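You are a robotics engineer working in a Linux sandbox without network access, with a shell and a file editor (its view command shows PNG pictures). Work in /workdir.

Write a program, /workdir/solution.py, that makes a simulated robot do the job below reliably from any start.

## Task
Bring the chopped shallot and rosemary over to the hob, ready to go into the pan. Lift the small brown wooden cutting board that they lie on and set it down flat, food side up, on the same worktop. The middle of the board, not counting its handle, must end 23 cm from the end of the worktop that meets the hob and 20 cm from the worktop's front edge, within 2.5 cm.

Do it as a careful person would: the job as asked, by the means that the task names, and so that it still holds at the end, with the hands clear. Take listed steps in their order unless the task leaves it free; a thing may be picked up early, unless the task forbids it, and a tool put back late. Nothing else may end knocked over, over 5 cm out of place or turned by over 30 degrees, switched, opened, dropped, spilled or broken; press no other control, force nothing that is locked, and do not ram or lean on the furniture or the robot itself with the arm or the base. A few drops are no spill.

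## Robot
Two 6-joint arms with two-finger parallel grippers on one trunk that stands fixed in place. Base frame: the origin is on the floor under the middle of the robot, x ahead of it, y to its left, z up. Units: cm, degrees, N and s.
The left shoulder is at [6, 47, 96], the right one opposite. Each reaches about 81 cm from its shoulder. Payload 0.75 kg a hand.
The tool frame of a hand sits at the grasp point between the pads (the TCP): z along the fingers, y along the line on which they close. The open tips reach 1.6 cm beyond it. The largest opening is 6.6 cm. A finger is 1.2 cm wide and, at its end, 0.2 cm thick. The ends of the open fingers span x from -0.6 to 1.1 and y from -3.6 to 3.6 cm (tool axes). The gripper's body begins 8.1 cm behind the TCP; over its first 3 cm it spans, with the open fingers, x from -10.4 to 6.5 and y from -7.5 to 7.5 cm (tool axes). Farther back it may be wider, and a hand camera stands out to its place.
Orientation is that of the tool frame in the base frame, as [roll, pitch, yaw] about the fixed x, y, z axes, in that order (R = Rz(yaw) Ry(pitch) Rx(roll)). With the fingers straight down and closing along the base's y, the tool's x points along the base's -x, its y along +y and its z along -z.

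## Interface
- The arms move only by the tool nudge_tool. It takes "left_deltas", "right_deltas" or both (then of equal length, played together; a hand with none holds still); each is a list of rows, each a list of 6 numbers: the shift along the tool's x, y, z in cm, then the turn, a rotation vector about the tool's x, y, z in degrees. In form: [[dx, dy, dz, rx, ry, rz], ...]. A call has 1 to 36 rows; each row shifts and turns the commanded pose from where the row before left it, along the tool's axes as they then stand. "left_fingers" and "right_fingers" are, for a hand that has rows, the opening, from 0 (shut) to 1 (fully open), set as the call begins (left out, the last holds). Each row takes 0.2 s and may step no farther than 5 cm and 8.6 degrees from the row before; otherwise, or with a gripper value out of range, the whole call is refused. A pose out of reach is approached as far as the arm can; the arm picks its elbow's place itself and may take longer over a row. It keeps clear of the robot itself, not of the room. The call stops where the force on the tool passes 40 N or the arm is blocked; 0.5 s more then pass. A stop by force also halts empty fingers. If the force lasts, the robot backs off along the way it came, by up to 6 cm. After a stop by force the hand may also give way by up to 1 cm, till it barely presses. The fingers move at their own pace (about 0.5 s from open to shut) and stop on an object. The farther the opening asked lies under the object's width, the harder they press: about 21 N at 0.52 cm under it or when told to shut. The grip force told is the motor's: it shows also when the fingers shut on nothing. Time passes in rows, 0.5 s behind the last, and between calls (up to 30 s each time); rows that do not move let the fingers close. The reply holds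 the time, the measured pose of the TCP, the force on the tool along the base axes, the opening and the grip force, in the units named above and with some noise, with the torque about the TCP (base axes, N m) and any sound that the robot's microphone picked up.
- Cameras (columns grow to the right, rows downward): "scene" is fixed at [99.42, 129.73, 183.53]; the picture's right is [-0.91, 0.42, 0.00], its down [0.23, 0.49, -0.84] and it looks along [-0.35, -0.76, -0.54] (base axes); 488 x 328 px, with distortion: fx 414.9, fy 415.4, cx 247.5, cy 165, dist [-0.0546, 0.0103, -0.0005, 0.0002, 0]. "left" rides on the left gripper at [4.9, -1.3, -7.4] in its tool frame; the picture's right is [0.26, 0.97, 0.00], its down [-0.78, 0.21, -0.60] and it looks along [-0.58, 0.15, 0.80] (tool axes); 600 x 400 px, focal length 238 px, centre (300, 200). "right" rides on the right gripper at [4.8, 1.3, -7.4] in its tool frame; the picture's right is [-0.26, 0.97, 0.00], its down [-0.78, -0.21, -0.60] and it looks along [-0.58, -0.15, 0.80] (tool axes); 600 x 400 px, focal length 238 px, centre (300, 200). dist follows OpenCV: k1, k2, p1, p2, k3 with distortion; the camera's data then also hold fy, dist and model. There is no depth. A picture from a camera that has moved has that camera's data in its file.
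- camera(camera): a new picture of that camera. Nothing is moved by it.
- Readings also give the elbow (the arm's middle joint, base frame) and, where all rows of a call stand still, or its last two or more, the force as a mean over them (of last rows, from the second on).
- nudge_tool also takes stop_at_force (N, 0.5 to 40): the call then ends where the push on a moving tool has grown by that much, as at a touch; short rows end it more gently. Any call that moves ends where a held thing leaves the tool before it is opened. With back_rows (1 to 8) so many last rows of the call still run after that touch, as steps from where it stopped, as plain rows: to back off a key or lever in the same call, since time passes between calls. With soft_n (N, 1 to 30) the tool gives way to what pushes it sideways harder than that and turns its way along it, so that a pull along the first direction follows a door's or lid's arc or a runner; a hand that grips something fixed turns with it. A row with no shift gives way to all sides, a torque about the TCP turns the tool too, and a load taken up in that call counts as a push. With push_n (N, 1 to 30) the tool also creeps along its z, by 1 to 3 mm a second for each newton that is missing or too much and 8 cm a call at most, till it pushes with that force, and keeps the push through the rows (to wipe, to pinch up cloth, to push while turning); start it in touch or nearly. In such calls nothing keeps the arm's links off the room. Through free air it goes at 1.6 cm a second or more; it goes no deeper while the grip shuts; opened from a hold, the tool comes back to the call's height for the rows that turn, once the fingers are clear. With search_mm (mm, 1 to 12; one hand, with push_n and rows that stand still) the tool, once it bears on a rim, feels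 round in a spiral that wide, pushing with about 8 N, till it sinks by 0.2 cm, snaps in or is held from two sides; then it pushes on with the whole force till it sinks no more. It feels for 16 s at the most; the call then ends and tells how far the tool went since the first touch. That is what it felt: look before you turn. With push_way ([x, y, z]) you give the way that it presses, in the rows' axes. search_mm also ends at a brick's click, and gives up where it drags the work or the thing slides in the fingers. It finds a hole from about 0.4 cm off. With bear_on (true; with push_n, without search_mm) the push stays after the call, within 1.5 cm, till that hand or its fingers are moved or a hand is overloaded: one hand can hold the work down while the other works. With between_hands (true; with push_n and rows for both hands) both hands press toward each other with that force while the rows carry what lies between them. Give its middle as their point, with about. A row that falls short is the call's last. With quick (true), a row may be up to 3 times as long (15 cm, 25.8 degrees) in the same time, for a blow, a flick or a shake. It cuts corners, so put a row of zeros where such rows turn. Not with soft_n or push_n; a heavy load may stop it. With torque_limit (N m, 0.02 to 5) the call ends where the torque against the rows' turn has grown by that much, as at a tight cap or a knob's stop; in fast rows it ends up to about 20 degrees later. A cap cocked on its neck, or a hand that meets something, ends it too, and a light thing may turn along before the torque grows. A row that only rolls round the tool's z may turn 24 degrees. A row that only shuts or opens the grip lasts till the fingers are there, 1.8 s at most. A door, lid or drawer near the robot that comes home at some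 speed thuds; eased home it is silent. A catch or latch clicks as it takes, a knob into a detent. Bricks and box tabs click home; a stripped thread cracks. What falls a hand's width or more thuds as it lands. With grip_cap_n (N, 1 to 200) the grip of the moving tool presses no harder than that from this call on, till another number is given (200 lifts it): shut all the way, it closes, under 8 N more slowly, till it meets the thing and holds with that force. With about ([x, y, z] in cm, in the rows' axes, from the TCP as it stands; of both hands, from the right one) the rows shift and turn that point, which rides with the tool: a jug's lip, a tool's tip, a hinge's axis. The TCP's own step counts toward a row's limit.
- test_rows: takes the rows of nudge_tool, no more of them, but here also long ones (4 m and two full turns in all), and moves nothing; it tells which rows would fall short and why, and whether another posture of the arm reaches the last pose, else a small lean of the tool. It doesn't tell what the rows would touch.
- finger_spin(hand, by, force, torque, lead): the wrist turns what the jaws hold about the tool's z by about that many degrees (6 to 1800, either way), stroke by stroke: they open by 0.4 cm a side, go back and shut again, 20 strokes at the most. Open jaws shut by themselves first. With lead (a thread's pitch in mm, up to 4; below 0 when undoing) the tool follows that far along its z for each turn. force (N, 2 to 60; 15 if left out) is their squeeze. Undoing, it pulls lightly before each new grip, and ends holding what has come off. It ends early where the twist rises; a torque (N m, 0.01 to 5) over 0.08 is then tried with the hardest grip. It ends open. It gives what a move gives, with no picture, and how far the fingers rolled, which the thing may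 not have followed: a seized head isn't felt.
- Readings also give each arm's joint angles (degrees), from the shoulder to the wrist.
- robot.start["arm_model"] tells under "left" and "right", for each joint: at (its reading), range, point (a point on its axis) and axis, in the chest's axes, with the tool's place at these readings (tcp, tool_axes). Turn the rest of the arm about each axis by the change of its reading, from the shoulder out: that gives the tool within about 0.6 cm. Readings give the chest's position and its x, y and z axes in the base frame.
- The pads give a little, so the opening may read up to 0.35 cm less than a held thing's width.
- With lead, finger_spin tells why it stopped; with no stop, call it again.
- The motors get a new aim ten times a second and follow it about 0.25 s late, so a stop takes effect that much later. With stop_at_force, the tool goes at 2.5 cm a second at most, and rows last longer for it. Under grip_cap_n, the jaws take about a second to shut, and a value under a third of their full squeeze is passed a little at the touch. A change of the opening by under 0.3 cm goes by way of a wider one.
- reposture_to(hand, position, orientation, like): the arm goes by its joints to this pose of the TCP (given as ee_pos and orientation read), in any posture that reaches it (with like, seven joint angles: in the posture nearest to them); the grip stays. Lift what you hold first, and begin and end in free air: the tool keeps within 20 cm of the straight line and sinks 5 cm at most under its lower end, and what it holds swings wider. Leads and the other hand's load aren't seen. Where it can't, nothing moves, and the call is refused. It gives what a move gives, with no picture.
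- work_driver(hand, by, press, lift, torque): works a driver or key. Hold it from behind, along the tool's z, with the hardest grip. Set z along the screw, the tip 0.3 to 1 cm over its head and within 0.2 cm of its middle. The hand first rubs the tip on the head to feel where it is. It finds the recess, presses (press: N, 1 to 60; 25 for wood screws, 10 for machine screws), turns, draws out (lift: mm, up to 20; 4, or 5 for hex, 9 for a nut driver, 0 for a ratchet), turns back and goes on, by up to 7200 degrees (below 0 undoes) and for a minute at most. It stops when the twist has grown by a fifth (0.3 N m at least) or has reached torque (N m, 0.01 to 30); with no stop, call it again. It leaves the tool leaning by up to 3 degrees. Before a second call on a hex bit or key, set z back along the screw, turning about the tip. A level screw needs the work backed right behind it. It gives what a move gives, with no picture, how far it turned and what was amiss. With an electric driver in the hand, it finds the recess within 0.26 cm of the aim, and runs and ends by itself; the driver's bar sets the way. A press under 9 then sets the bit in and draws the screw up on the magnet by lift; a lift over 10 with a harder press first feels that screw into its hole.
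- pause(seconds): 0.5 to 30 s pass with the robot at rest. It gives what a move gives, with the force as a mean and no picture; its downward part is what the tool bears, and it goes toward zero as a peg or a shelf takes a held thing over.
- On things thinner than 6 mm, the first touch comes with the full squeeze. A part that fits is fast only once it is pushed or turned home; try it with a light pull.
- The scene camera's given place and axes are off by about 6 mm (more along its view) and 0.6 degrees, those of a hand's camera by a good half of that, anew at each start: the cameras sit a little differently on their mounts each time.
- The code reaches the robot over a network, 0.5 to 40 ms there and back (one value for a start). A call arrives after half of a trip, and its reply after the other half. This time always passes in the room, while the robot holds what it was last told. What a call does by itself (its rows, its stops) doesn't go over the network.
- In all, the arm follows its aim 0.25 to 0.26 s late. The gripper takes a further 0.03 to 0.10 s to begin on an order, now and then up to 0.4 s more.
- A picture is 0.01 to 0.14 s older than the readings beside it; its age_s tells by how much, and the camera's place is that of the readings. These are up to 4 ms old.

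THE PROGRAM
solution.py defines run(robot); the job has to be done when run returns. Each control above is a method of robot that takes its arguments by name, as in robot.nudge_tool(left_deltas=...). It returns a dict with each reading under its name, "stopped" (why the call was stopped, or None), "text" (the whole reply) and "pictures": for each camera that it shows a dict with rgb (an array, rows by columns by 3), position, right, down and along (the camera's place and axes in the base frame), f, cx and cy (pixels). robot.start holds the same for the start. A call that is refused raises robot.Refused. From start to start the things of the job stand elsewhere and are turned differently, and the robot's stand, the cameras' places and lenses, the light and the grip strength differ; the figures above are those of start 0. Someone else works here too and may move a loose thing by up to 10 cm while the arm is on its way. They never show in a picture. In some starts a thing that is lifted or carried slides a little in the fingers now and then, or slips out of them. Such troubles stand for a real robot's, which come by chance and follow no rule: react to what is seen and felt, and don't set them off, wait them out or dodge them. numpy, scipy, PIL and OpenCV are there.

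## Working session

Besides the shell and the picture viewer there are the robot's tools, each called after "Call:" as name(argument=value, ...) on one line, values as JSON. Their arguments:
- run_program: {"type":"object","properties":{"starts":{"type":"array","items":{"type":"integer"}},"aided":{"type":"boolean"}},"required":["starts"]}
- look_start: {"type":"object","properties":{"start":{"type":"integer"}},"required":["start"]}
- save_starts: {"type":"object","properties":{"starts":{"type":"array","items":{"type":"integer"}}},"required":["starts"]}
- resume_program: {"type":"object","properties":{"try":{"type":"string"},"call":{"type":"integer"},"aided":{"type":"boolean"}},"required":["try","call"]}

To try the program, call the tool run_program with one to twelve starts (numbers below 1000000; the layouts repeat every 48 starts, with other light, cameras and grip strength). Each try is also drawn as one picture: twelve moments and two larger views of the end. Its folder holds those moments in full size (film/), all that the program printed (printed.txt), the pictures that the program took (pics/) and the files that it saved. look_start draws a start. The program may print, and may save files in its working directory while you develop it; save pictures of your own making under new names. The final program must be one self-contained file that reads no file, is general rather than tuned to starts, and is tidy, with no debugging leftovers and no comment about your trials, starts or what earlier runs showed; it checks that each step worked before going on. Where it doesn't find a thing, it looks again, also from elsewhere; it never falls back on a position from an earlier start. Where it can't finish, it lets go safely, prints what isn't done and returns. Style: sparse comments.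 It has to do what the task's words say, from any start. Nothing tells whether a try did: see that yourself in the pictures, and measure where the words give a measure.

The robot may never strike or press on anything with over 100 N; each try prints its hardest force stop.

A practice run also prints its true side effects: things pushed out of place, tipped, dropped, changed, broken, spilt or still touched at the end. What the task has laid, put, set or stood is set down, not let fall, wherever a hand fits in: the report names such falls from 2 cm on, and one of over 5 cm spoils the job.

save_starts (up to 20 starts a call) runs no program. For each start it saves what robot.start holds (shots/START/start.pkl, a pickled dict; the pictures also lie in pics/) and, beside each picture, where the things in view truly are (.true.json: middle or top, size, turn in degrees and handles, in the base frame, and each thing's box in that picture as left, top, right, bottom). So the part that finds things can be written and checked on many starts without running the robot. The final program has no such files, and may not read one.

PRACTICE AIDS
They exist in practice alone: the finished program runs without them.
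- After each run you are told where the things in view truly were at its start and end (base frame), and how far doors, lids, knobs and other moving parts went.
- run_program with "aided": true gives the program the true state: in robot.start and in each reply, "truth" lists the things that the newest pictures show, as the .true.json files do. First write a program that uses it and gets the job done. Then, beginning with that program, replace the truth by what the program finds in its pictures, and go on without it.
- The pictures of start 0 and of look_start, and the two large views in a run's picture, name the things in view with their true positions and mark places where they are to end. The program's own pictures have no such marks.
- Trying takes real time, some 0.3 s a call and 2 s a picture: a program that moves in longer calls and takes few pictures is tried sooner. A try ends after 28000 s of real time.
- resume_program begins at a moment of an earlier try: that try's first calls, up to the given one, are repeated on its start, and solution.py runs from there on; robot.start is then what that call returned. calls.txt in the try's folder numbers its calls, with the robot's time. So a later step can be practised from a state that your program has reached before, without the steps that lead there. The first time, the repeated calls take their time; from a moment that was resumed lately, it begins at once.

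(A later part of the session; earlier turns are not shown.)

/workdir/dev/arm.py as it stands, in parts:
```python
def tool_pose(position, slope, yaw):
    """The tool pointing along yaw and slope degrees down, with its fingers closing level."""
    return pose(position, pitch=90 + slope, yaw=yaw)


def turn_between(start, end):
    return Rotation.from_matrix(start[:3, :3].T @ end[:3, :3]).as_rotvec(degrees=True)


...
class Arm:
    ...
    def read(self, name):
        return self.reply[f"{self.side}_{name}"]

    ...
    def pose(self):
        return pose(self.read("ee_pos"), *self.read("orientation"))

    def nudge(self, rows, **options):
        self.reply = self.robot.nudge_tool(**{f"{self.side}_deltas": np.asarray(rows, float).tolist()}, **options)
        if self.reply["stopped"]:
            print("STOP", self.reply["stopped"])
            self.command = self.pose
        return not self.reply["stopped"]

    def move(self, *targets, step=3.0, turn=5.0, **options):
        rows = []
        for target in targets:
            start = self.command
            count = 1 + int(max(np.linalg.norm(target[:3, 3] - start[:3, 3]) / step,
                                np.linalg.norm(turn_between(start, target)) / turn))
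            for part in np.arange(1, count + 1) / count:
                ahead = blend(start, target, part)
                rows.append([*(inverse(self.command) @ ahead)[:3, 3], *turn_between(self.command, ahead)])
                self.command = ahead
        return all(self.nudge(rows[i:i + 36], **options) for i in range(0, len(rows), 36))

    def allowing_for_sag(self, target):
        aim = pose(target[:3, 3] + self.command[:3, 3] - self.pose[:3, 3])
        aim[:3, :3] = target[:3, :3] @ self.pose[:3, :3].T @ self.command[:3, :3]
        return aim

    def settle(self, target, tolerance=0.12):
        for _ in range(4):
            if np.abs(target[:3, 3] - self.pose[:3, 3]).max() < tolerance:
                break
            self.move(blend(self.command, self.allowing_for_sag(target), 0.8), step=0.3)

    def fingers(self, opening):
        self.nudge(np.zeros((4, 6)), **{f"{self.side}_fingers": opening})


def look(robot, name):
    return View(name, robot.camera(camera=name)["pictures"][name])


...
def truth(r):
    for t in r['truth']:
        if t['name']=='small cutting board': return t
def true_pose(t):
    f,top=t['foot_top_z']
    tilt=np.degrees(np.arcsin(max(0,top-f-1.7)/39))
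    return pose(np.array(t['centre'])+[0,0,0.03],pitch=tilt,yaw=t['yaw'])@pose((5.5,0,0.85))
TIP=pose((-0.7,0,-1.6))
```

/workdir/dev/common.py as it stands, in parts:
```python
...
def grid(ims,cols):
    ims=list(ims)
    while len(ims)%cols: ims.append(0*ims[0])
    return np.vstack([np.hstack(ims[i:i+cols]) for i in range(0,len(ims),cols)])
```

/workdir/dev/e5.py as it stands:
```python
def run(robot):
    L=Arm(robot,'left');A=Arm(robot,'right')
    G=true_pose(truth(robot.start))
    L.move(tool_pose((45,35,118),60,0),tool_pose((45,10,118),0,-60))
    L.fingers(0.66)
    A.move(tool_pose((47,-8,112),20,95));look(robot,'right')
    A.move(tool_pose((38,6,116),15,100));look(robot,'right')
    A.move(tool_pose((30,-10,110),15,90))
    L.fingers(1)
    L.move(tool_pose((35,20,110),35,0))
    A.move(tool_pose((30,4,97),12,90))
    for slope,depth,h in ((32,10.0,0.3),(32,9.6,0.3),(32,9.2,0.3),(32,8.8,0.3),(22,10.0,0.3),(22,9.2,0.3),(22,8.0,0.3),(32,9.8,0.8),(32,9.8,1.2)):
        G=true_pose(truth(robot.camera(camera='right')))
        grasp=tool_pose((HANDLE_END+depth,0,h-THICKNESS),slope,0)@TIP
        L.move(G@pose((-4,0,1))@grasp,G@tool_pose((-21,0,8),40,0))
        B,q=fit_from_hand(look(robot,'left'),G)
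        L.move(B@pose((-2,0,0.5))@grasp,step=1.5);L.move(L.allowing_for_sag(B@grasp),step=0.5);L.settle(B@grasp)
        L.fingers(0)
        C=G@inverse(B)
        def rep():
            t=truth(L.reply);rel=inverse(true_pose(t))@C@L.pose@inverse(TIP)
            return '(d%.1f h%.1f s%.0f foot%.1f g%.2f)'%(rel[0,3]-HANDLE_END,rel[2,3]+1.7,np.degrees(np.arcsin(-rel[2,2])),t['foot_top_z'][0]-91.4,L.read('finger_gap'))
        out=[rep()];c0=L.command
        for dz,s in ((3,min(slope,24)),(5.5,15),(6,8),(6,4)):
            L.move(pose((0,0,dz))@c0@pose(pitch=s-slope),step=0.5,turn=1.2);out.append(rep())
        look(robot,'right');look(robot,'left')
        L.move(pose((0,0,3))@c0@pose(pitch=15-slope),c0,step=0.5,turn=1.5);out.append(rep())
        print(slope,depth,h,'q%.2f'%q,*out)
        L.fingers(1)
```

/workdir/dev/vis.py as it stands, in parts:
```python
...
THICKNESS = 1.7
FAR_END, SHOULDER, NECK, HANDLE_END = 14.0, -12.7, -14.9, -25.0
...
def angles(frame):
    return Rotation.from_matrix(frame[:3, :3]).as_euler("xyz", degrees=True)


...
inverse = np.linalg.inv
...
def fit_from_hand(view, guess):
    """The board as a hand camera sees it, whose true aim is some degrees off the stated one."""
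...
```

Call:
run_program(starts=[0], aided=true)

```text
start 0: the program ran to its end; ended at 461 s after 338 calls; force stops 8, the hardest at 65 N; side effects: prep board tipped; prep board on the floor; prep board was dropped, not set down; small cutting board was let fall 85 cm into its place; picture: runs/009_start0/film.png
truly, at the start (base frame, cm): small cutting board middle [47.3, 19.8, 92.2], turned 0.0 degrees; stove-side worktop top [66.0, -23.0, 91.4], turned -90.0 degrees
truly, at the end (base frame, cm): small cutting board middle [13.6, 39.3, 0.8], turned 115.0 degrees; stove-side worktop top [66.0, -23.0, 91.4], turned -90.0 degrees
truly, parts that move: cutlery drawer slides from 0 (shut) to 420 (open) mm: 0 at the start, 0 to 0 on the way, 0 at the end; baking top drawer slides from 0 (shut) to 420 (open) mm: 0 at the start, 0 to 0 on the way, -0 at the end; dial turns from 0 (shut) to 355 (open) degrees: 0 at the start, 0 to 0 on the way, 0 at the end; baking middle drawer slides from 0 (shut) to 420 (open) mm: 0 at the start, 0 to 0 on the way, -0 at the end; baking bottom drawer slides from 0 (shut) to 420 (open) mm: -0 at the start, -0 to -0 on the way, -0 at the end
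 h54.5 s53 foot-91.4 g0.01) (d-0.3 h55.6 s49 foot-91.4 g0.01) (d-0.9 h57.5 s45 foot-91.4 g0.01) (d-0.7 h58.4 s42 foot-91.4 g0.01) (d-0.7 h58.7 s40 foot-91.4 g0.01) (d1.9 h53.0 s67 foot-91.4 g0.01)
STOP stopped in row 9 (left hand): the force on the tool passed its limit at 41 N (the readings are from after the stop); the commanded pose is now the measured one
32 8.8 0.3 q0.09 (d0.8 h53.9 s52 foot-91.4 g0.02) (d0.9 h54.0 s51 foot-91.4 g0.02) (d1.1 h54.3 s50 foot-91.4 g0.02) (d1.4 h55.0 s48 foot-91.4 g0.02) (d1.5 h55.5 s46 foot-91.4 g0.02) (d2.1 h55.1 s47 foot-91.4 g0.02)
STOP stopped in row 9 (left hand): the force on the tool passed its limit at 48 N (the readings are from after the stop); the commanded pose is now the measured one
22 10.0 0.3 q0.12 (d-4.1 h59.4 s46 foot-91.4 g0.00) (d-4.4 h59.5 s46 foot-91.4 g0.00) (d-4.4 h59.5 s46 foot-91.4 g0.00) (d-4.0 h60.0 s44 foot-91.4 g0.00) (d-3.6 h60.5 s43 foot-91.4 g0.00) (d-3.2 h60.0 s43 foot-91.4 g0.00)
STOP stopped in row 10 (left hand): the force on the tool passed its limit at 40 N (the readings are from after the stop); the commanded pose is now the measured one
22 9.2 0.3 q0.08 (d-0.0 h57.0 s46 foot-91.4 g0.00) (d-0.1 h57.0 s46 foot-91.4 g0.00) (d-0.1 h57.0 s46 foot-91.4 g0.00) (d0.3 h57.5 s44 foot-91.4 g0.00) (d0.6 h58.0 s43 foot-91.4 g0.00) (d1.5 h57.5 s44 foot-91.4 g0.00)
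STOP stopped in row 8 (left hand): the force on the tool passed its limit at 59 N (the readings are from after the stop); the commanded pose is now the measured one
22 8.0 0.3 q0.11 (d2.1 h55.3 s48 foot-91.4 g0.00) (d2.0 h55.3 s48 foot-91.4 g0.00) (d2.1 h55.4 s47 foot-91.4 g0.00) (d2.4 h56.0 s45 foot-91.4 g0.00) (d2.7 h56.6 s43 foot-91.4 g0.00) (d4.1 h56.3 s49 foot-91.4 g0.00)
STOP stopped in row 6 (left hand): the force on the tool passed its limit at 65 N (the readings are from after the stop); the commanded pose is now the measured one
32 9.8 0.8 q0.14 (d-0.6 h53.5 s57 foot-91.4 g0.01) (d-0.6 h53.7 s56 foot-91.4 g0.01) (d-0.6 h53.7 s56 foot-91.4 g0.01) (d-0.4 h54.6 s53 foot-91.4 g0.01) (d-0.3 h54.8 s52 foot-91.4 g0.01) (d1.2 h54.3 s57 foot-91.4 g0.01)
STOP stopped in row 9 (left hand): the force on the tool passed its limit at 40 N (the readings are from after the stop); the commanded pose is now the measured one
32 9.8 1.2 q0.17 (d-9.8 h55.4 s58 foot-91.4 g0.03) (d-9.9 h55.7 s58 foot-91.4 g0.03) (d-10.1 h56.1 s57 foot-91.4 g0.03) (d-9.7 h56.6 s55 foot-91.4 g0.03) (d-9.2 h57.1 s53 foot-91.4 g0.03) (d-8.5 h56.3 s54 foot-91.4 g0.03)
```

```bash
cd /workdir; head -4 runs/009_start0/printed.txt | cut -c1-330; ls runs/009_start0/pics/*.png | xargs -n1 basename | head -20 | tr '\n' ' '; cd dev; python3 -c "
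from common import *
import glob
fs=sorted(glob.glob('../runs/009_start0/pics/*.png'))[3:15]
cv2.imwrite('o.png',grid([(255*(cv2.resize(cv2.imread(f),(480,320),interpolation=cv2.INTER_AREA)[::-1,::-1]/255.)**0.6).astype('uint8') for f in fs],4))"
```

```text
STOP stopped in row 32 (left hand): the force on the tool passed its limit at 40 N (the readings are from after the stop); the commanded pose is now the measured one
32 10.0 0.3 q0.00 (d-39.8 h73.6 s40 foot-91.4 g0.01) (d-29.4 h86.0 s29 foot-91.4 g0.01) (d-16.3 h96.9 s16 foot-91.4 g0.01) (d-15.1 h98.4 s9 foot-91.4 g0.01) (d-14.0 h99.7 s4 foot-91.4 g0.01) (d-13.4 h91.4 s33 foot-91.4 g0.01)
32 9.6 0.3 q0.00 (d-5.8 h58.5 s38 foot-91.4 g0.00) (d-4.6 h60.7 s31 foot-91.4 g0.00) (d-4.5 h61.7 s28 foot-91.4 g0.00) (d-4.5 h61.7 s28 foot-91.4 g0.00) (d-4.6 h61.7 s28 foot-91.4 g0.00) (d-5.9 h55.4 s55 foot-91.4 g0.00)
STOP stopped in row 11 (left hand): the force on the tool passed its limit at 44 N (the readings are from after the stop); the commanded pose is now the measured one
000_left.png 000_right.png 000_scene.png 006_right.png 008_right.png 014_right.png 016_left.png 042_right.png 043_left.png 047_right.png 050_left.png 086_right.png 087_left.png 091_right.png 093_left.png 129_right.png 130_left.png 134_right.png 136_left.png 171_right.png xargs: basename: terminated by signal 13
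```

View /workdir/dev/o.png

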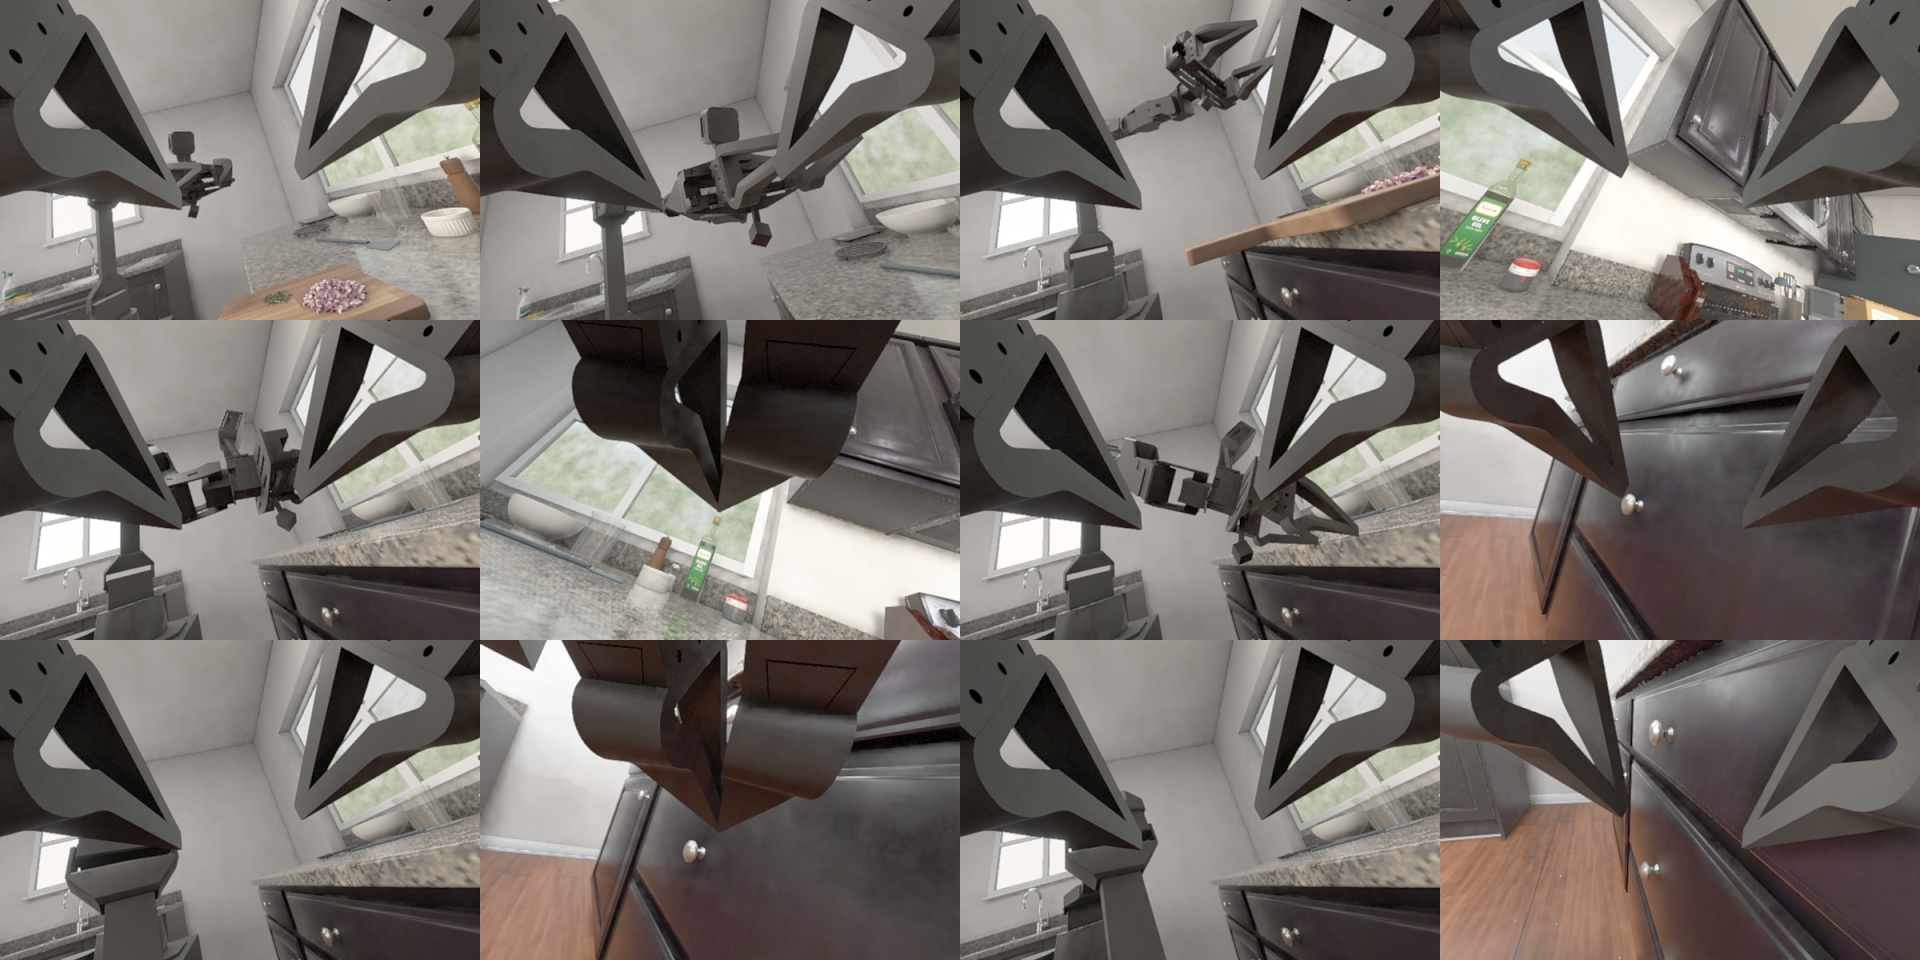

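```bash
cd /workdir; python3 - <<'E'
s=open('dev/arm.py').read()
s=s.replace("""        return all(self.nudge(rows[i:i + 36], **options) for i in range(0, len(rows), 36))
""","""        ok = all(self.nudge(rows[i:i + 36], **options) for i in range(0, len(rows), 36))
        if not ok or np.linalg.norm(self.pose[:3, 3] - self.command[:3, 3]) > 5 or np.linalg.norm(turn_between(self.pose, self.command)) > 10:
            raise RuntimeError(self.reply['text'])
        return ok
""")
open('dev/arm.py','w').write(s)
s=open('dev/e5.py').read()
a=s.index("    L.move(tool_pose((45,35");b=s.index("    A.move(tool_pose((30,4,97)")
s=s[:a]+"""    L.move(tool_pose((35,35,112),60,0),tool_pose((35,20,110),35,0))
    print(robot.test_rows(left_deltas=[[0,0,10,0,0,0],[0,0,100,0,0,0]]))
    A.move(tool_pose((30,0,105),40,80))
"""+s[b:]
open('dev/e5.py','w').write(s)
E
cat dev/vis.py dev/arm.py dev/e5.py > solution.py
```

```text
(no output)
```

Call:
run_program(starts=[0], aided=true)

```text
start 0: the program crashed; ended at 27 s after 17 calls; force stops 0; side effects: none; picture: runs/010_start0/film.png
truly, at the start (base frame, cm): small cutting board middle [47.3, 19.8, 92.2], turned 0.0 degrees; stove-side worktop top [66.0, -23.0, 91.4], turned -90.0 degrees
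truly, at the end (base frame, cm): small cutting board middle [48.2, 18.9, 92.4], turned 1.0 degrees; stove-side worktop top [66.0, -23.0, 91.4], turned -90.0 degrees; baking top drawer middle [67.1, 39.0, 77.4], slid to 0.0 (shut 0.0, open 42.0)
truly, parts that move: baking top drawer slides from 0 (shut) to 420 (open) mm: 0 at the start, 0 to 0 on the way, 0 at the end
{'stopped': None, 'text': 'left hand would fall short: row 2 (row 2: joint 2 at its end (1 is at the shoulder); short by 60.8 cm and 0.0 degrees; no clear posture reaches the last pose from here)', 'left hand would fall short': 'row 2 (row 2: joint 2 at its end (1 is at the shoulder); short by 60.8 cm and 0.0 degrees; no clear posture reaches the last pose from here)', 'truth': [{'name': 'small cutting board', 'centre': [47.3, 19.8, 92.2], 'size': [39.0, 20.0, 1.7], 'yaw': 0.0, 'tilt': 0, 'foot_top_z': [91.4, 93.1]}, {'name': 'stove-side worktop', 'top': [66.0, -23.0, 91.4], 'size': [40.0, 39.0], 'yaw': -90.0}], 'pictures': {}}
STOP stopped in row 5 (left hand): the held thing left the tool; the commanded pose is now the measured one
Traceback (most recent call last):
  File "solution.py", line 339, in run
    L.move(pose((0,0,dz))@c0@pose(pitch=s-slope),step=0.5,turn=1.2);out.append(rep())
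    ~~~~~~^^^^^^^^^^^^^^^^^^^^^^^^^^^^^^^^^^^^^^^^^^^^^^^^^^^^^^^^^
  File "solution.py", line 288, in move
    raise RuntimeError(self.reply['text'])
RuntimeError: t: 26.5
left_ee_pos: [36.07, 18.84, 98.71]
left_orientation: [178.9, 76.5, 177.3]
left_contact_force: [-4.4, 6.2, -1.3]
left_torque: [0.03, -0.27, 0.14]
left_finger_gap: 0.0
left_finger_force: 16.3
left_joint angles: [68.9, 6.0, 0.0, 130.8, -97.1, 64.7, 135.3]
left_elbow: [9.54, 38.63, 125.05]
right_ee_pos: [29.93, 4.09, 97.27]
right_orientation: [-177.9, 78.1, -88.0]
right_contact_force: [0.7, 1.3, 1.2]
right_torque: [-0.34, -0.08, -0.17]
right_finger_gap: 6.58
right_finger_force: 0.1
right_joint angles: [52.9, 22.9, 0.0, 108.7, 121.7, 43.8, -139.9]
right_elbow: [16.42, -33.49, 121.45]
left joints allow a turn about the tool's z of: [310.0, -40.0]
chest position: [0.01, -0.0, 96.0]
chest axes: [[1.0, 0.0, 0.0], [0.0, 1.0, 0.0], [0.0, 0.0, 1.0]]
stopped in row 5 (left hand): the held thing left the tool; the commanded pose is now the measured one
```

```bash
cd /workdir; cat > dev/e6.py <<'E'
def run(robot):
    L=Arm(robot,'left');A=Arm(robot,'right')
    L.move(tool_pose((35,35,112),60,0),tool_pose((35,20,110),35,0))
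    A.move(tool_pose((30,0,105),40,80),tool_pose((30,8,96),8,85))
    for slope,depth,h in ((32,9.8,0.2),):
        G=true_pose(truth(robot.camera(camera='right')))
        grasp=tool_pose((HANDLE_END+depth,0,h-THICKNESS),slope,0)@TIP
        L.move(G@tool_pose((-21,0,8),40,0))
        B,q=fit_from_hand(look(robot,'left'),G)
        C=G@inverse(B);print('fit',q,angles(C),(C@L.pose-L.pose)[:3,3])
        def rep(tag=''):
            t=truth(L.reply);rel=inverse(true_pose(t))@C@L.pose@inverse(TIP)
            print(tag,'d%.1f y%.1f h%.1f s%.0f foot%.1f g%.2f'%(rel[0,3]-HANDLE_END,rel[1,3],rel[2,3]+1.7,np.degrees(np.arcsin(-rel[2,2])),t['foot_top_z'][0]-91.4,L.read('finger_gap')),t['centre'],t['tilt'],L.read('ee_pos'),L.read('contact_force'))
        L.move(B@pose((-2,0,0.5))@grasp,step=1.5);rep();L.move(L.allowing_for_sag(B@grasp),step=0.5);rep();L.settle(B@grasp);rep()
        L.fingers(0);rep('shut');look(robot,'right')
        c0=L.command
        for dz,s in ((1.5,28),(3,24),(4,20),(5,16),(5.5,12),(5.5,8),(5.5,4)):
            L.move(pose((0,0,dz))@c0@pose(pitch=s-slope),step=0.5,turn=1.2);rep((dz,s));look(robot,'right')
E
cat dev/vis.py dev/arm.py dev/e6.py | sed "s/raise RuntimeError(self.reply\['text'\])/raise RuntimeError(self.read('joint angles'))/" > solution.py
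```

```text
(no output)
```

Call:
run_program(starts=[0], aided=true)

```text
start 0: the program ran to its end; ended at 29 s after 26 calls; force stops 0; side effects: prep board is still touched; prep board doesn't lie flat; picture: runs/011_start0/film.png
truly, at the start (base frame, cm): small cutting board middle [47.3, 19.8, 92.2], turned 0.0 degrees; stove-side worktop top [66.0, -23.0, 91.4], turned -90.0 degrees
truly, at the end (base frame, cm): small cutting board middle [48.1, 18.7, 99.5], turned -1.0 degrees; stove-side worktop top [66.0, -23.0, 91.4], turned -90.0 degrees; baking top drawer middle [67.1, 39.0, 77.4], slid to 0.0 (shut 0.0, open 42.0)
truly, parts that move: baking top drawer slides from 0 (shut) to 420 (open) mm: 0 at the start, 0 to 0 on the way, 0 at the end
fit 0.5764181060264363 [ 0.17 -1.47  1.6 ] [0.41 0.27 0.03]
 d7.7 y0.1 h0.7 s32 foot0.0 g6.61 [47.3, 19.8, 92.2] 0 [33.87, 19.5, 93.4] [-0.7, -2.7, 6.8]
 d9.7 y0.4 h-0.2 s32 foot0.0 g6.61 [47.3, 19.8, 92.2] 0 [35.87, 19.79, 92.45] [-8.5, 6.4, 3.7]
 d9.5 y0.4 h0.1 s32 foot0.0 g6.61 [47.7, 19.5, 92.2] 0 [36.1, 19.28, 92.79] [-1.2, 1.8, 0.0]
shut d9.3 y0.3 h0.1 s32 foot0.0 g4.40 [47.9, 19.4, 92.2] 0 [36.08, 19.27, 92.79] [-0.4, -0.5, 0.5]
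(1.5, 28) d9.3 y0.3 h0.1 s26 foot0.0 g4.40 [48.1, 19.3, 92.9] 2 [36.2, 19.19, 93.76] [5.2, -7.5, -6.8]
(3, 24) d9.4 y0.5 h0.1 s21 foot0.0 g4.40 [48.2, 19.2, 93.7] 4 [36.32, 19.23, 94.88] [8.3, -11.7, -9.7]
(4, 20) d9.5 y0.6 h0.2 s15 foot0.0 g4.40 [48.0, 19.0, 94.4] 6 [36.21, 19.16, 95.95] [7.1, -9.6, -9.1]
(5, 16) d9.5 y0.6 h0.1 s13 foot2.0 g4.35 [48.0, 18.7, 95.8] 4 [36.12, 19.06, 96.86] [4.3, -7.5, -6.8]
(5.5, 12) d9.5 y0.7 h-0.0 s12 foot5.2 g4.40 [47.9, 18.7, 97.7] 1 [36.01, 19.14, 97.92] [2.4, -3.7, -1.6]
(5.5, 8) d9.8 y0.7 h-1.6 s4 foot4.7 g4.40 [48.0, 18.7, 98.8] 5 [36.18, 19.12, 98.12] [2.4, -1.5, 0.6]
(5.5, 4) d10.2 y0.8 h-3.0 s-5 foot4.0 g4.40 [48.1, 18.7, 99.5] 9 [36.25, 19.27, 98.02] [1.2, -0.9, 0.4]
```

```bash
cd /workdir/dev; cat > side.py <<'E'
from common import *
import glob,sys
d=sorted(glob.glob('../runs/*'))[-1]
fs=sorted(glob.glob(d+'/pics/*_right.png'))[int(sys.argv[1]):int(sys.argv[2])]
cv2.imwrite('o.png',grid([(255*(cv2.resize(cv2.imread(f)[::-1,::-1][170:400,150:495],(600,400),interpolation=cv2.INTER_CUBIC)/255.)**0.6).astype('uint8') for f in fs],3))
E
python3 side.py 2 8
```

```text
(no output)
```

View /workdir/dev/o.png

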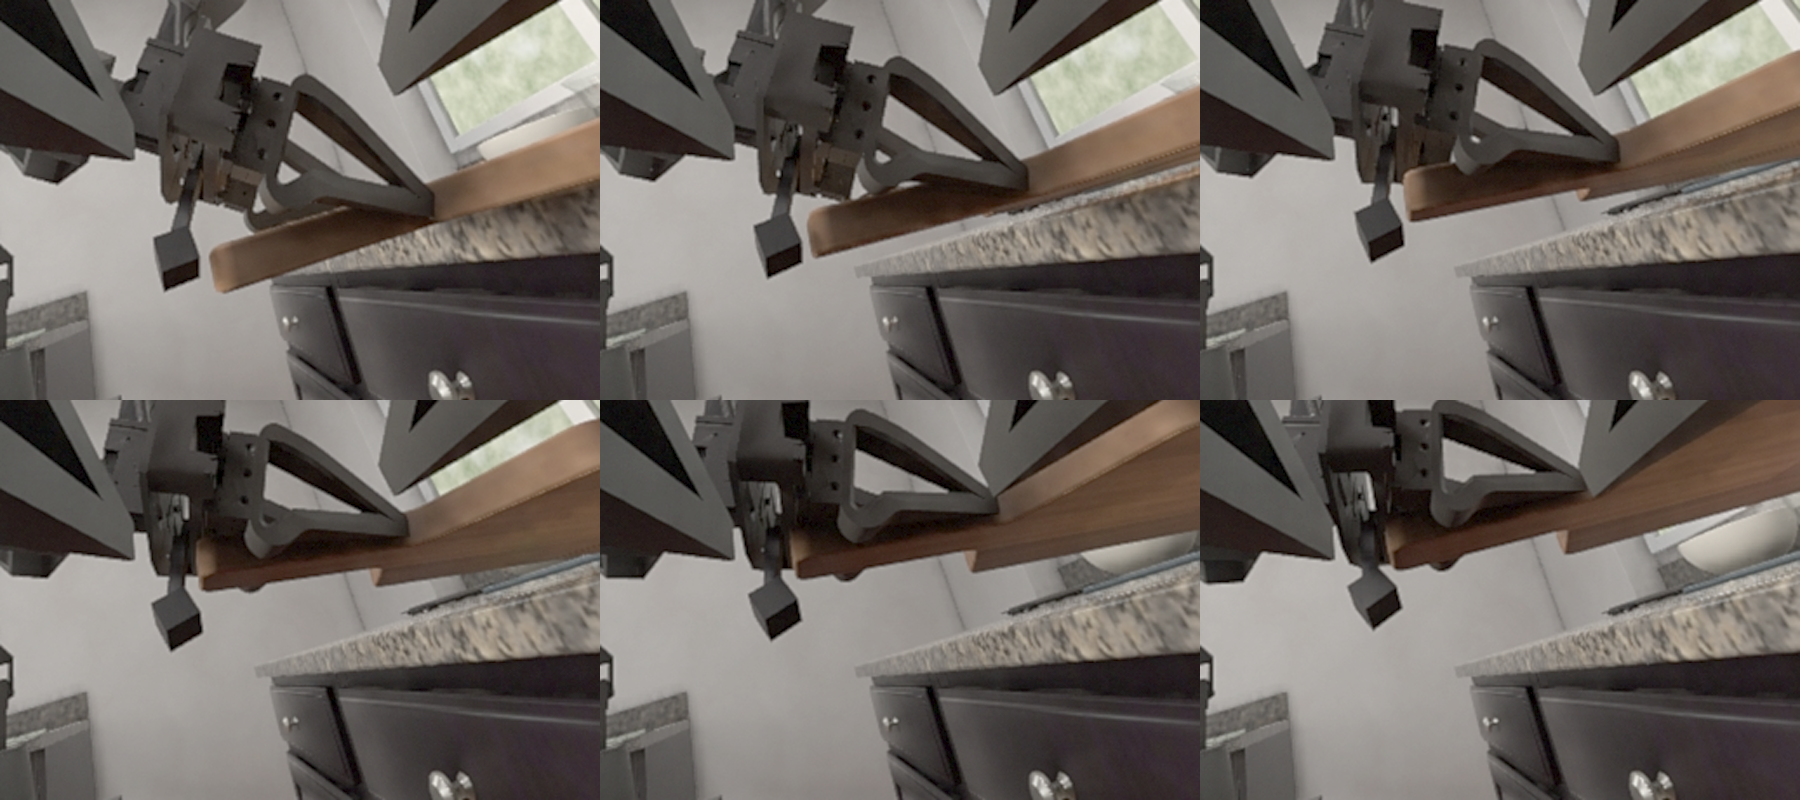

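```bash
cd /workdir; cat > dev/e7.py <<'E'
def run(robot):
    L=Arm(robot,'left');A=Arm(robot,'right')
    L.move(tool_pose((35,35,112),60,0),tool_pose((35,20,110),35,0))
    A.move(tool_pose((30,0,105),40,80),tool_pose((30,6,96),8,85))
    G0=true_pose(truth(robot.start))
    for slope,depth,h in ((32,9.6,0.1),(32,9.0,0.1),(32,8.5,0.1),(32,8.0,0.1),(32,7.5,0.1),(32,9.6,-0.5),(32,9.6,0.5),(32,9.6,0.8),(32,10.3,0.2),(40,9.6,0.1),(22,9.6,0.1),(22,9.6,0.6),(32,9.6,1.1)):
        G=true_pose(truth(L.reply))
        grasp=tool_pose((HANDLE_END+depth,0,h-THICKNESS),slope,0)@TIP
        L.move(G@tool_pose((-21,0,8),45,0))
        B,q=fit_from_hand(look(robot,'left'),G)
        C=G@inverse(B)
        def rep():
            t=truth(L.reply);rel=inverse(true_pose(t))@C@L.pose@inverse(TIP)
            return '(d%.1f h%.1f s%.0f f%.1f)'%(rel[0,3]-HANDLE_END,rel[2,3]+1.7,np.degrees(np.arcsin(-rel[2,2])),t['foot_top_z'][0]-91.4)
        L.move(B@pose((-4.5,0,0.7))@grasp,B@pose((-3,0,0.7))@grasp,step=1.5)
        for back,up in ((-1.5,0.1),(-0.6,0),(0,0)): L.move(L.allowing_for_sag(B@pose((back,0,up))@grasp),step=0.4)
        e=(L.pose-B@grasp)[:3,3]
        L.fingers(0)
        out=[rep()];c0=L.pose
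        try:
            for dz,s in ((2,min(slope,22)),(3,16),(3.5,13),(3.5,13)):
                L.move(L.allowing_for_sag(pose((0,0,dz))@c0@pose(pitch=s-slope)),step=0.5,turn=1.2);out.append(rep())
            look(robot,'right')
            c1=pose(np.r_[(G0-true_pose(truth(L.reply)))[:2,3],0])@c0
            L.move(pose((0,6,0))@L.command,pose((5,0,0))@L.command,L.allowing_for_sag(pose((0,0,3.5))@c1@pose(pitch=13-slope)),step=1);out.append(rep())
            L.move(L.allowing_for_sag(pose((0,0,1))@c1@pose(pitch=14-slope)),c1@pose(pitch=22-slope),step=0.5,turn=1.5);out.append(rep())
        except RuntimeError: out.append('LOST')
        print(slope,depth,h,'q%.2f'%q,e,*out)
        L.fingers(1);L.move(pose((-4,0,0.5))@L.command,step=1)
E
cat dev/vis.py dev/arm.py dev/e7.py | sed "s/raise RuntimeError(self.reply\['text'\])/raise RuntimeError(self.read('joint angles'))/" > solution.py
```

```text
(no output)
```

Call:
run_program(starts=[0], aided=true)

```text
start 0: the program ran to its end; ended at 331 s after 201 calls; force stops 0; side effects: none; picture: runs/012_start0/film.png
truly, at the start (base frame, cm): small cutting board middle [47.3, 19.8, 92.2], turned 0.0 degrees; stove-side worktop top [66.0, -23.0, 91.4], turned -90.0 degrees
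truly, at the end (base frame, cm): small cutting board middle [47.7, 19.9, 92.2], turned -20.0 degrees; stove-side worktop top [66.0, -23.0, 91.4], turned -90.0 degrees; baking top drawer middle [67.1, 39.0, 77.4], slid to 0.0 (shut 0.0, open 42.0)
truly, parts that move: baking top drawer slides from 0 (shut) to 420 (open) mm: 0 at the start, 0 to 0 on the way, 0 at the end
  0.03  0.02] (d8.9 h0.1 s32 f0.0) (d9.0 h0.1 s19 f0.0) (d9.2 h0.0 s12 f0.5) (d9.1 h-0.0 s12 f3.4) (d9.1 h-0.0 s12 f3.4) (d9.1 h0.1 s12 f2.3) (d9.0 h0.2 s21 f0.0)
32 8.5 0.1 q0.52 [-0.07  0.01  0.01] (d8.5 h0.2 s32 f0.0) (d8.7 h0.1 s19 f0.0) (d8.7 h0.1 s10 f0.0) (d8.8 h0.2 s5 f0.0) (d8.8 h0.1 s5 f0.0) (d8.7 h0.3 s8 f0.0) (d8.5 h-0.1 s20 f-0.2)
32 8.0 0.1 q0.51 [-0.03 -0.09  0.07] (d8.1 h0.1 s32 f0.0) (d8.1 h0.1 s19 f0.0) (d8.3 h0.1 s10 f0.0) (d8.2 h0.1 s6 f0.0) (d8.3 h0.1 s6 f0.0) (d8.1 h0.2 s7 f0.0) (d8.0 h-0.5 s20 f-0.5)
32 7.5 0.1 q0.48 [ 0.03 -0.03  0.04] (d7.6 h0.1 s32 f0.0) (d7.7 h0.1 s19 f0.0) (d7.8 h0.1 s11 f0.0) (d7.9 h0.2 s6 f0.0) (d7.8 h0.2 s6 f0.0) (d7.8 h0.2 s8 f0.0) (d7.7 h-0.8 s19 f-0.8)
32 9.6 -0.5 q0.49 [-0.04 -0.04  0.02] (d9.0 h-0.5 s32 f0.0) (d9.2 h-0.5 s19 f0.0) (d9.3 h-0.6 s15 f2.0) (d9.4 h-1.5 s10 f3.1) (d9.4 h-1.6 s9 f3.1) (d9.2 h-1.0 s12 f2.5) (d9.2 h-0.8 s21 f-0.3)
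STOP stopped in row 6 (left hand): the held thing left the tool; the commanded pose is now the measured one
32 9.6 0.5 q0.49 [-0.09  0.02  0.11] (d9.3 h0.7 s32 f0.0) (d9.3 h0.6 s19 f0.0) (d9.4 h0.7 s9 f0.0) (d9.4 h0.8 s7 f0.0) (d9.4 h0.7 s6 f0.0) (d9.3 h1.0 s7 f0.0) LOST
STOP stopped in row 3 (left hand): the held thing left the tool; the commanded pose is now the measured one
32 9.6 0.8 q0.54 [-0.1  -0.11  0.1 ] (d9.2 h0.9 s32 f0.0) (d9.3 h0.8 s19 f0.0) (d9.4 h0.8 s9 f0.0) LOST
STOP stopped in row 9 (left hand): the held thing left the tool; the commanded pose is now the measured one
32 10.3 0.2 q0.55 [ 0.02 -0.16  0.21] (d9.1 h0.3 s32 f0.0) (d9.1 h0.2 s20 f0.0) (d9.2 h0.3 s11 f0.0) (d9.2 h0.7 s6 f0.0) (d9.3 h0.7 s6 f0.0) LOST
40 9.6 0.1 q0.36 [-0.04 -0.02  0.06] (d8.2 h0.2 s40 f0.0) (d8.0 h-0.2 s19 f0.0) (d8.0 h-0.4 s10 f0.0) (d8.0 h0.1 s7 f0.0) (d8.0 h0.0 s5 f0.0) (d8.0 h0.2 s4 f0.0) (d8.2 h-1.1 s18 f-1.2)
STOP stopped in row 3 (left hand): the held thing left the tool; the commanded pose is now the measured one
22 9.6 0.1 q0.54 [-0.07 -0.06  0.15] (d9.1 h0.2 s22 f0.0) (d9.1 h0.1 s23 f0.0) (d9.3 h0.2 s10 f0.0) LOST
STOP stopped in row 4 (left hand): the held thing left the tool; the commanded pose is now the measured one
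22 9.6 0.6 q0.55 [-0.02 -0.07  0.06] (d9.2 h0.6 s22 f0.0) (d9.2 h0.7 s23 f0.0) (d9.4 h0.6 s10 f0.0) (d9.2 h1.9 s6 f0.0) (d9.3 h1.9 s6 f0.0) (d9.0 h1.5 s10 f0.0) LOST
32 9.6 1.1 q0.59 [-0.11 -0.03  0.  ] (d9.5 h1.1 s32 f0.0) (d10.0 h3.4 s22 f0.0) (d9.8 h4.7 s16 f0.0) (d9.9 h4.9 s13 f0.0) (d9.8 h4.7 s13 f0.0) (d9.5 h4.6 s14 f0.0) (d9.1 h0.7 s19 f-1.0)
```

```bash
cd /workdir/dev; python3 -c "
from common import *
import glob
fs=sorted(glob.glob('../runs/012_start0/pics/*_right.png'))[1:]
print(fs)
ims=[(255*(cv2.resize(cv2.imread(fs[k])[::-1,::-1][215:335,210:390],(720,480),interpolation=cv2.INTER_CUBIC)/255.)**0.5).astype('uint8') for k in (1,2,6)]
ims.append((255*(cv2.resize(cv2.imread('../runs/009_start0/pics/014_right.png')[::-1,::-1][10:160,205:430],(720,480),interpolation=cv2.INTER_CUBIC)/255.)**0.5).astype('uint8'))
cv2.imwrite('o.png',grid(ims,2))"; head -1 ../runs/012_start0/printed.txt
```

```text
['../runs/012_start0/pics/017_right.png', '../runs/012_start0/pics/037_right.png', '../runs/012_start0/pics/057_right.png', '../runs/012_start0/pics/078_right.png', '../runs/012_start0/pics/098_right.png', '../runs/012_start0/pics/117_right.png', '../runs/012_start0/pics/136_right.png', '../runs/012_start0/pics/168_right.png', '../runs/012_start0/pics/185_right.png', '../runs/012_start0/pics/216_right.png', '../runs/012_start0/pics/233_right.png']
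32 9.6 0.1 q0.59 [-0.05 -0.01  0.05] (d9.2 h0.1 s32 f0.0) (d9.3 h0.0 s19 f0.0) (d9.4 h-0.0 s12 f0.7) (d9.5 h-0.1 s12 f3.4) (d9.5 h-0.1 s12 f3.5) (d9.4 h0.2 s13 f2.4) (d9.3 h-0.1 s20 f-0.2)
```

View /workdir/dev/o.png

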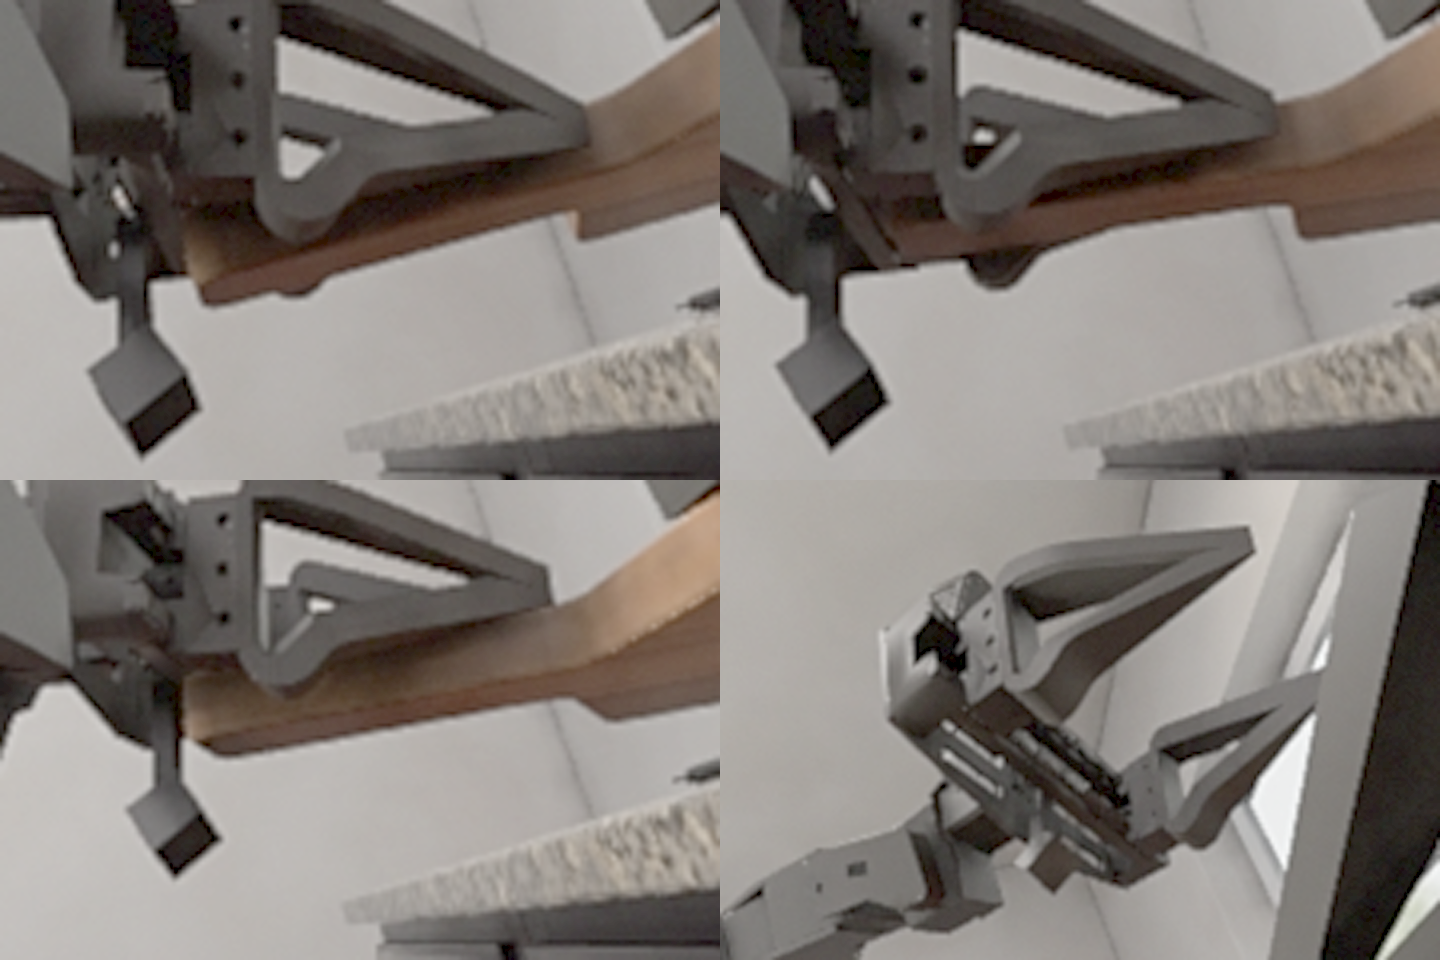

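```bash
cd /workdir; cat > dev/e8.py <<'E'
def run(robot):
    L=Arm(robot,'left');A=Arm(robot,'right')
    L.move(tool_pose((35,35,112),60,0),tool_pose((35,20,110),35,0))
    A.move(tool_pose((30,0,105),40,80),tool_pose((30,6,96),8,85))
    G0=true_pose(truth(robot.start))
    for slope,depth,h in ((32,9.6,0.1),(32,9.6,-0.5),(32,9.6,0.4),(32,10.2,0.0),(22,9.6,0.0),(32,9.2,0.0),(32,9.6,-0.2),(32,9.6,0.1)):
        G=true_pose(truth(L.reply))
        grasp=tool_pose((HANDLE_END+depth,0,h-THICKNESS),slope,0)@TIP
        L.move(G@tool_pose((-21,0,8),45,0))
        B,q=fit_from_hand(look(robot,'left'),G)
        C=G@inverse(B)
        def rep():
            t=truth(L.reply);rel=inverse(true_pose(t))@C@L.pose@inverse(TIP)
            return '(d%.1f h%.1f s%.0f f%.1f F%.0f)'%(rel[0,3]-HANDLE_END,rel[2,3]+1.7,np.degrees(np.arcsin(-rel[2,2])),t['foot_top_z'][0]-91.4,L.read('finger_force'))
        L.move(B@pose((-4.5,0,0.7))@grasp,B@pose((-3,0,0.7))@grasp,step=1.5)
        for back,up in ((-1.5,0.1),(-0.6,0),(0,0)): L.move(L.allowing_for_sag(B@pose((back,0,up))@grasp),step=0.4)
        L.nudge(np.zeros((4,6)),left_fingers=0,grip_cap_n=200)
        out=[rep()];c0=L.pose
        try:
            for dz,s in ((2,min(slope,22)),(3,16),(3.5,14.5)):
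                L.move(L.allowing_for_sag(pose((0,0,dz))@c0@pose(pitch=s-slope)),step=0.5,turn=1.2)
            out.append(rep())
            c1=G0@inverse(G)@c0;c1[2,3]=c0[2,3]
            if truth(L.reply)['foot_top_z'][0]>91.6:
                L.move(L.allowing_for_sag(pose((0,0,3.5))@c1@pose(pitch=14.5-slope)),step=0.5,turn=1);out.append(rep())
                for cap in (18,16,14,12,10,8):
                    L.nudge(np.zeros((6,6)),left_fingers=0,grip_cap_n=cap);out.append('%d:%.1f'%(cap,truth(L.reply)['foot_top_z'][0]-91.4))
                    if truth(L.reply)['foot_top_z'][0]<91.6: break
            L.move(L.allowing_for_sag(pose((0,0,1))@c1@pose(pitch=14-slope)),c1@pose(pitch=22-slope),step=0.5,turn=1.5)
        except RuntimeError: out.append('LOST')
        print(slope,depth,h,truth(L.reply)['yaw'],*out)
        L.fingers(1);L.move(pose((-4,0,0.5))@L.command,step=1)
E
cat dev/vis.py dev/arm.py dev/e8.py | sed "s/raise RuntimeError(self.reply\['text'\])/raise RuntimeError(self.read('joint angles'))/" > solution.py
```

```text
(no output)
```

Call:
run_program(starts=[0], aided=true)

```text
start 0: the program ran to its end; ended at 206 s after 126 calls; force stops 0; side effects: none; picture: runs/013_start0/film.png
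truly, at the start (base frame, cm): small cutting board middle [47.3, 19.8, 92.2], turned 0.0 degrees; stove-side worktop top [66.0, -23.0, 91.4], turned -90.0 degrees
truly, at the end (base frame, cm): small cutting board middle [47.7, 19.1, 92.2], turned -1.0 degrees; stove-side worktop top [66.0, -23.0, 91.4], turned -90.0 degrees; baking top drawer middle [67.1, 39.0, 77.4], slid to 0.0 (shut 0.0, open 42.0)
truly, parts that move: baking top drawer slides from 0 (shut) to 420 (open) mm: 0 at the start, 0 to 0 on the way, 0 at the end
32 9.6 0.1 -2.0 (d9.2 h0.1 s32 f0.0 F21) (d9.5 h0.1 s13 f2.7 F21) (d9.4 h0.0 s13 f2.7 F20) 18:2.7 16:2.7 14:0.0
32 9.6 -0.5 -1.0 (d9.3 h-0.5 s32 f0.0 F21) (d9.5 h-1.1 s13 f3.1 F21) (d9.5 h-1.1 s13 f3.1 F21) 18:3.1 16:3.1 14:0.0
32 9.6 0.4 -3.0 (d9.3 h0.3 s32 f0.0 F22) (d9.5 h0.7 s8 f0.0 F21)
32 10.2 0.0 -2.0 (d9.2 h-0.1 s32 f0.0 F21) (d9.3 h-0.3 s14 f3.1 F21) (d9.3 h-0.3 s14 f3.2 F20) 18:3.3 16:3.3 14:0.0
22 9.6 0.0 -2.0 (d9.4 h-0.0 s22 f0.0 F21) (d9.5 h0.7 s8 f0.0 F21)
32 9.2 0.0 -2.0 (d9.2 h0.0 s32 f0.0 F22) (d9.5 h-0.0 s13 f2.4 F21) (d9.4 h0.0 s13 f2.6 F20) 18:2.6 16:2.6 14:0.0
32 9.6 -0.2 -2.0 (d9.2 h-0.3 s32 f0.0 F21) (d9.4 h-0.7 s14 f3.1 F20) (d9.4 h-0.9 s12 f3.3 F21) 18:3.3 16:3.3 14:0.0
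32 9.6 0.1 -1.0 (d9.2 h0.1 s32 f0.0 F21) (d9.6 h0.2 s10 f0.2 F21)
```

```bash
cd /workdir; cat > dev/e9.py <<'E'
def run(robot):
    L=Arm(robot,'left');A=Arm(robot,'right')
    G0=true_pose(truth(robot.start))
    L.move(tool_pose((35,35,112),60,0),G0@tool_pose((-18,0,16),45,0))
    A.move(G0@tool_pose((-23,-25,14),40,70),G0@tool_pose((-22,-14,3.5),8,85))
    for slope,depth,h in ((32,9.8,-0.4),(45,9.8,-0.4),(60,9.8,-0.4),(24,9.8,-0.4),(45,9.8,0.3),(32,9.8,0.3)):
        G=true_pose(truth(L.reply))
        grasp=tool_pose((HANDLE_END+depth,0,0.4-THICKNESS),slope,0)@TIP
        L.move(G@tool_pose((-21,0,8),45,0))
        G=true_pose(truth(L.reply))
        B,q=fit_from_hand(look(robot,'left'),G)
        C=G@inverse(B)
        def rep():
            t=truth(L.reply);rel=inverse(true_pose(t))@C@L.pose@inverse(TIP)
            return '(d%.1f h%.1f s%.0f f%.1f g%.2f)'%(rel[0,3]-HANDLE_END,rel[2,3]+1.7,np.degrees(np.arcsin(-rel[2,2])),t['foot_top_z'][0]-91.4,L.read('finger_gap'))
        L.move(B@pose((-4.5,0,0.7))@grasp,B@pose((-3,0,0.7))@grasp,step=1.5)
        for back,up in ((-1.5,0.1),(-0.6,0),(0,0)): L.move(L.allowing_for_sag(B@pose((back,0,up))@grasp),step=0.4)
        for k in range(2): L.move(L.allowing_for_sag(B@pose((0,0,h-0.4))@grasp),step=0.3)
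        fz=L.read('contact_force')[2]
        L.nudge(np.zeros((4,6)),left_fingers=0,grip_cap_n=200)
        out=['F%.0f fz%.0f'%(L.read('finger_force'),fz),rep()];c0=L.pose;look(robot,'right')
        try:
            L.move(pose((0,0,2))@c0,step=0.5)
            for dz,s in ((2,min(slope,22)),(3,16),(3.5,13.5)):
                L.move(L.allowing_for_sag(pose((0,0,dz))@c0@inverse(TIP)@pose(pitch=s-slope)@TIP),step=0.5,turn=1.5)
            out.append(rep());look(robot,'right')
            c1=G0@inverse(true_pose(truth(L.reply)));c1=pose((G0-true_pose(truth(L.reply)))[:3,3]*[1,1,0])@c0
            if truth(L.reply)['foot_top_z'][0]>91.6:
                for cap in (19,17,16,15,14,13,12,10):
                    L.nudge(np.zeros((5,6)),left_fingers=0,grip_cap_n=cap)
                    if truth(L.reply)['foot_top_z'][0]<91.6: break
                out.append('fails at %d'%cap)
            L.move(L.allowing_for_sag(pose((0,0,1))@c1@inverse(TIP)@pose(pitch=16-slope)@TIP),pose((0,0,0.5))@c1@inverse(TIP)@pose(pitch=22-slope)@TIP,step=0.5,turn=1.5)
        except RuntimeError: out.append('LOST')
        print(slope,h,'q%.2f'%q,*out)
        L.fingers(1);L.move(pose((-4,0,1))@L.command,step=1)
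E
cat dev/vis.py dev/arm.py dev/e9.py | sed "s/raise RuntimeError(self.reply\['text'\])/raise RuntimeError(self.read('joint angles'))/; s/print(\"STOP\", self.reply\[\"stopped\"\])/print('STOP',self.reply['stopped'][25:70])/" > solution.py
```

```text
(no output)
```

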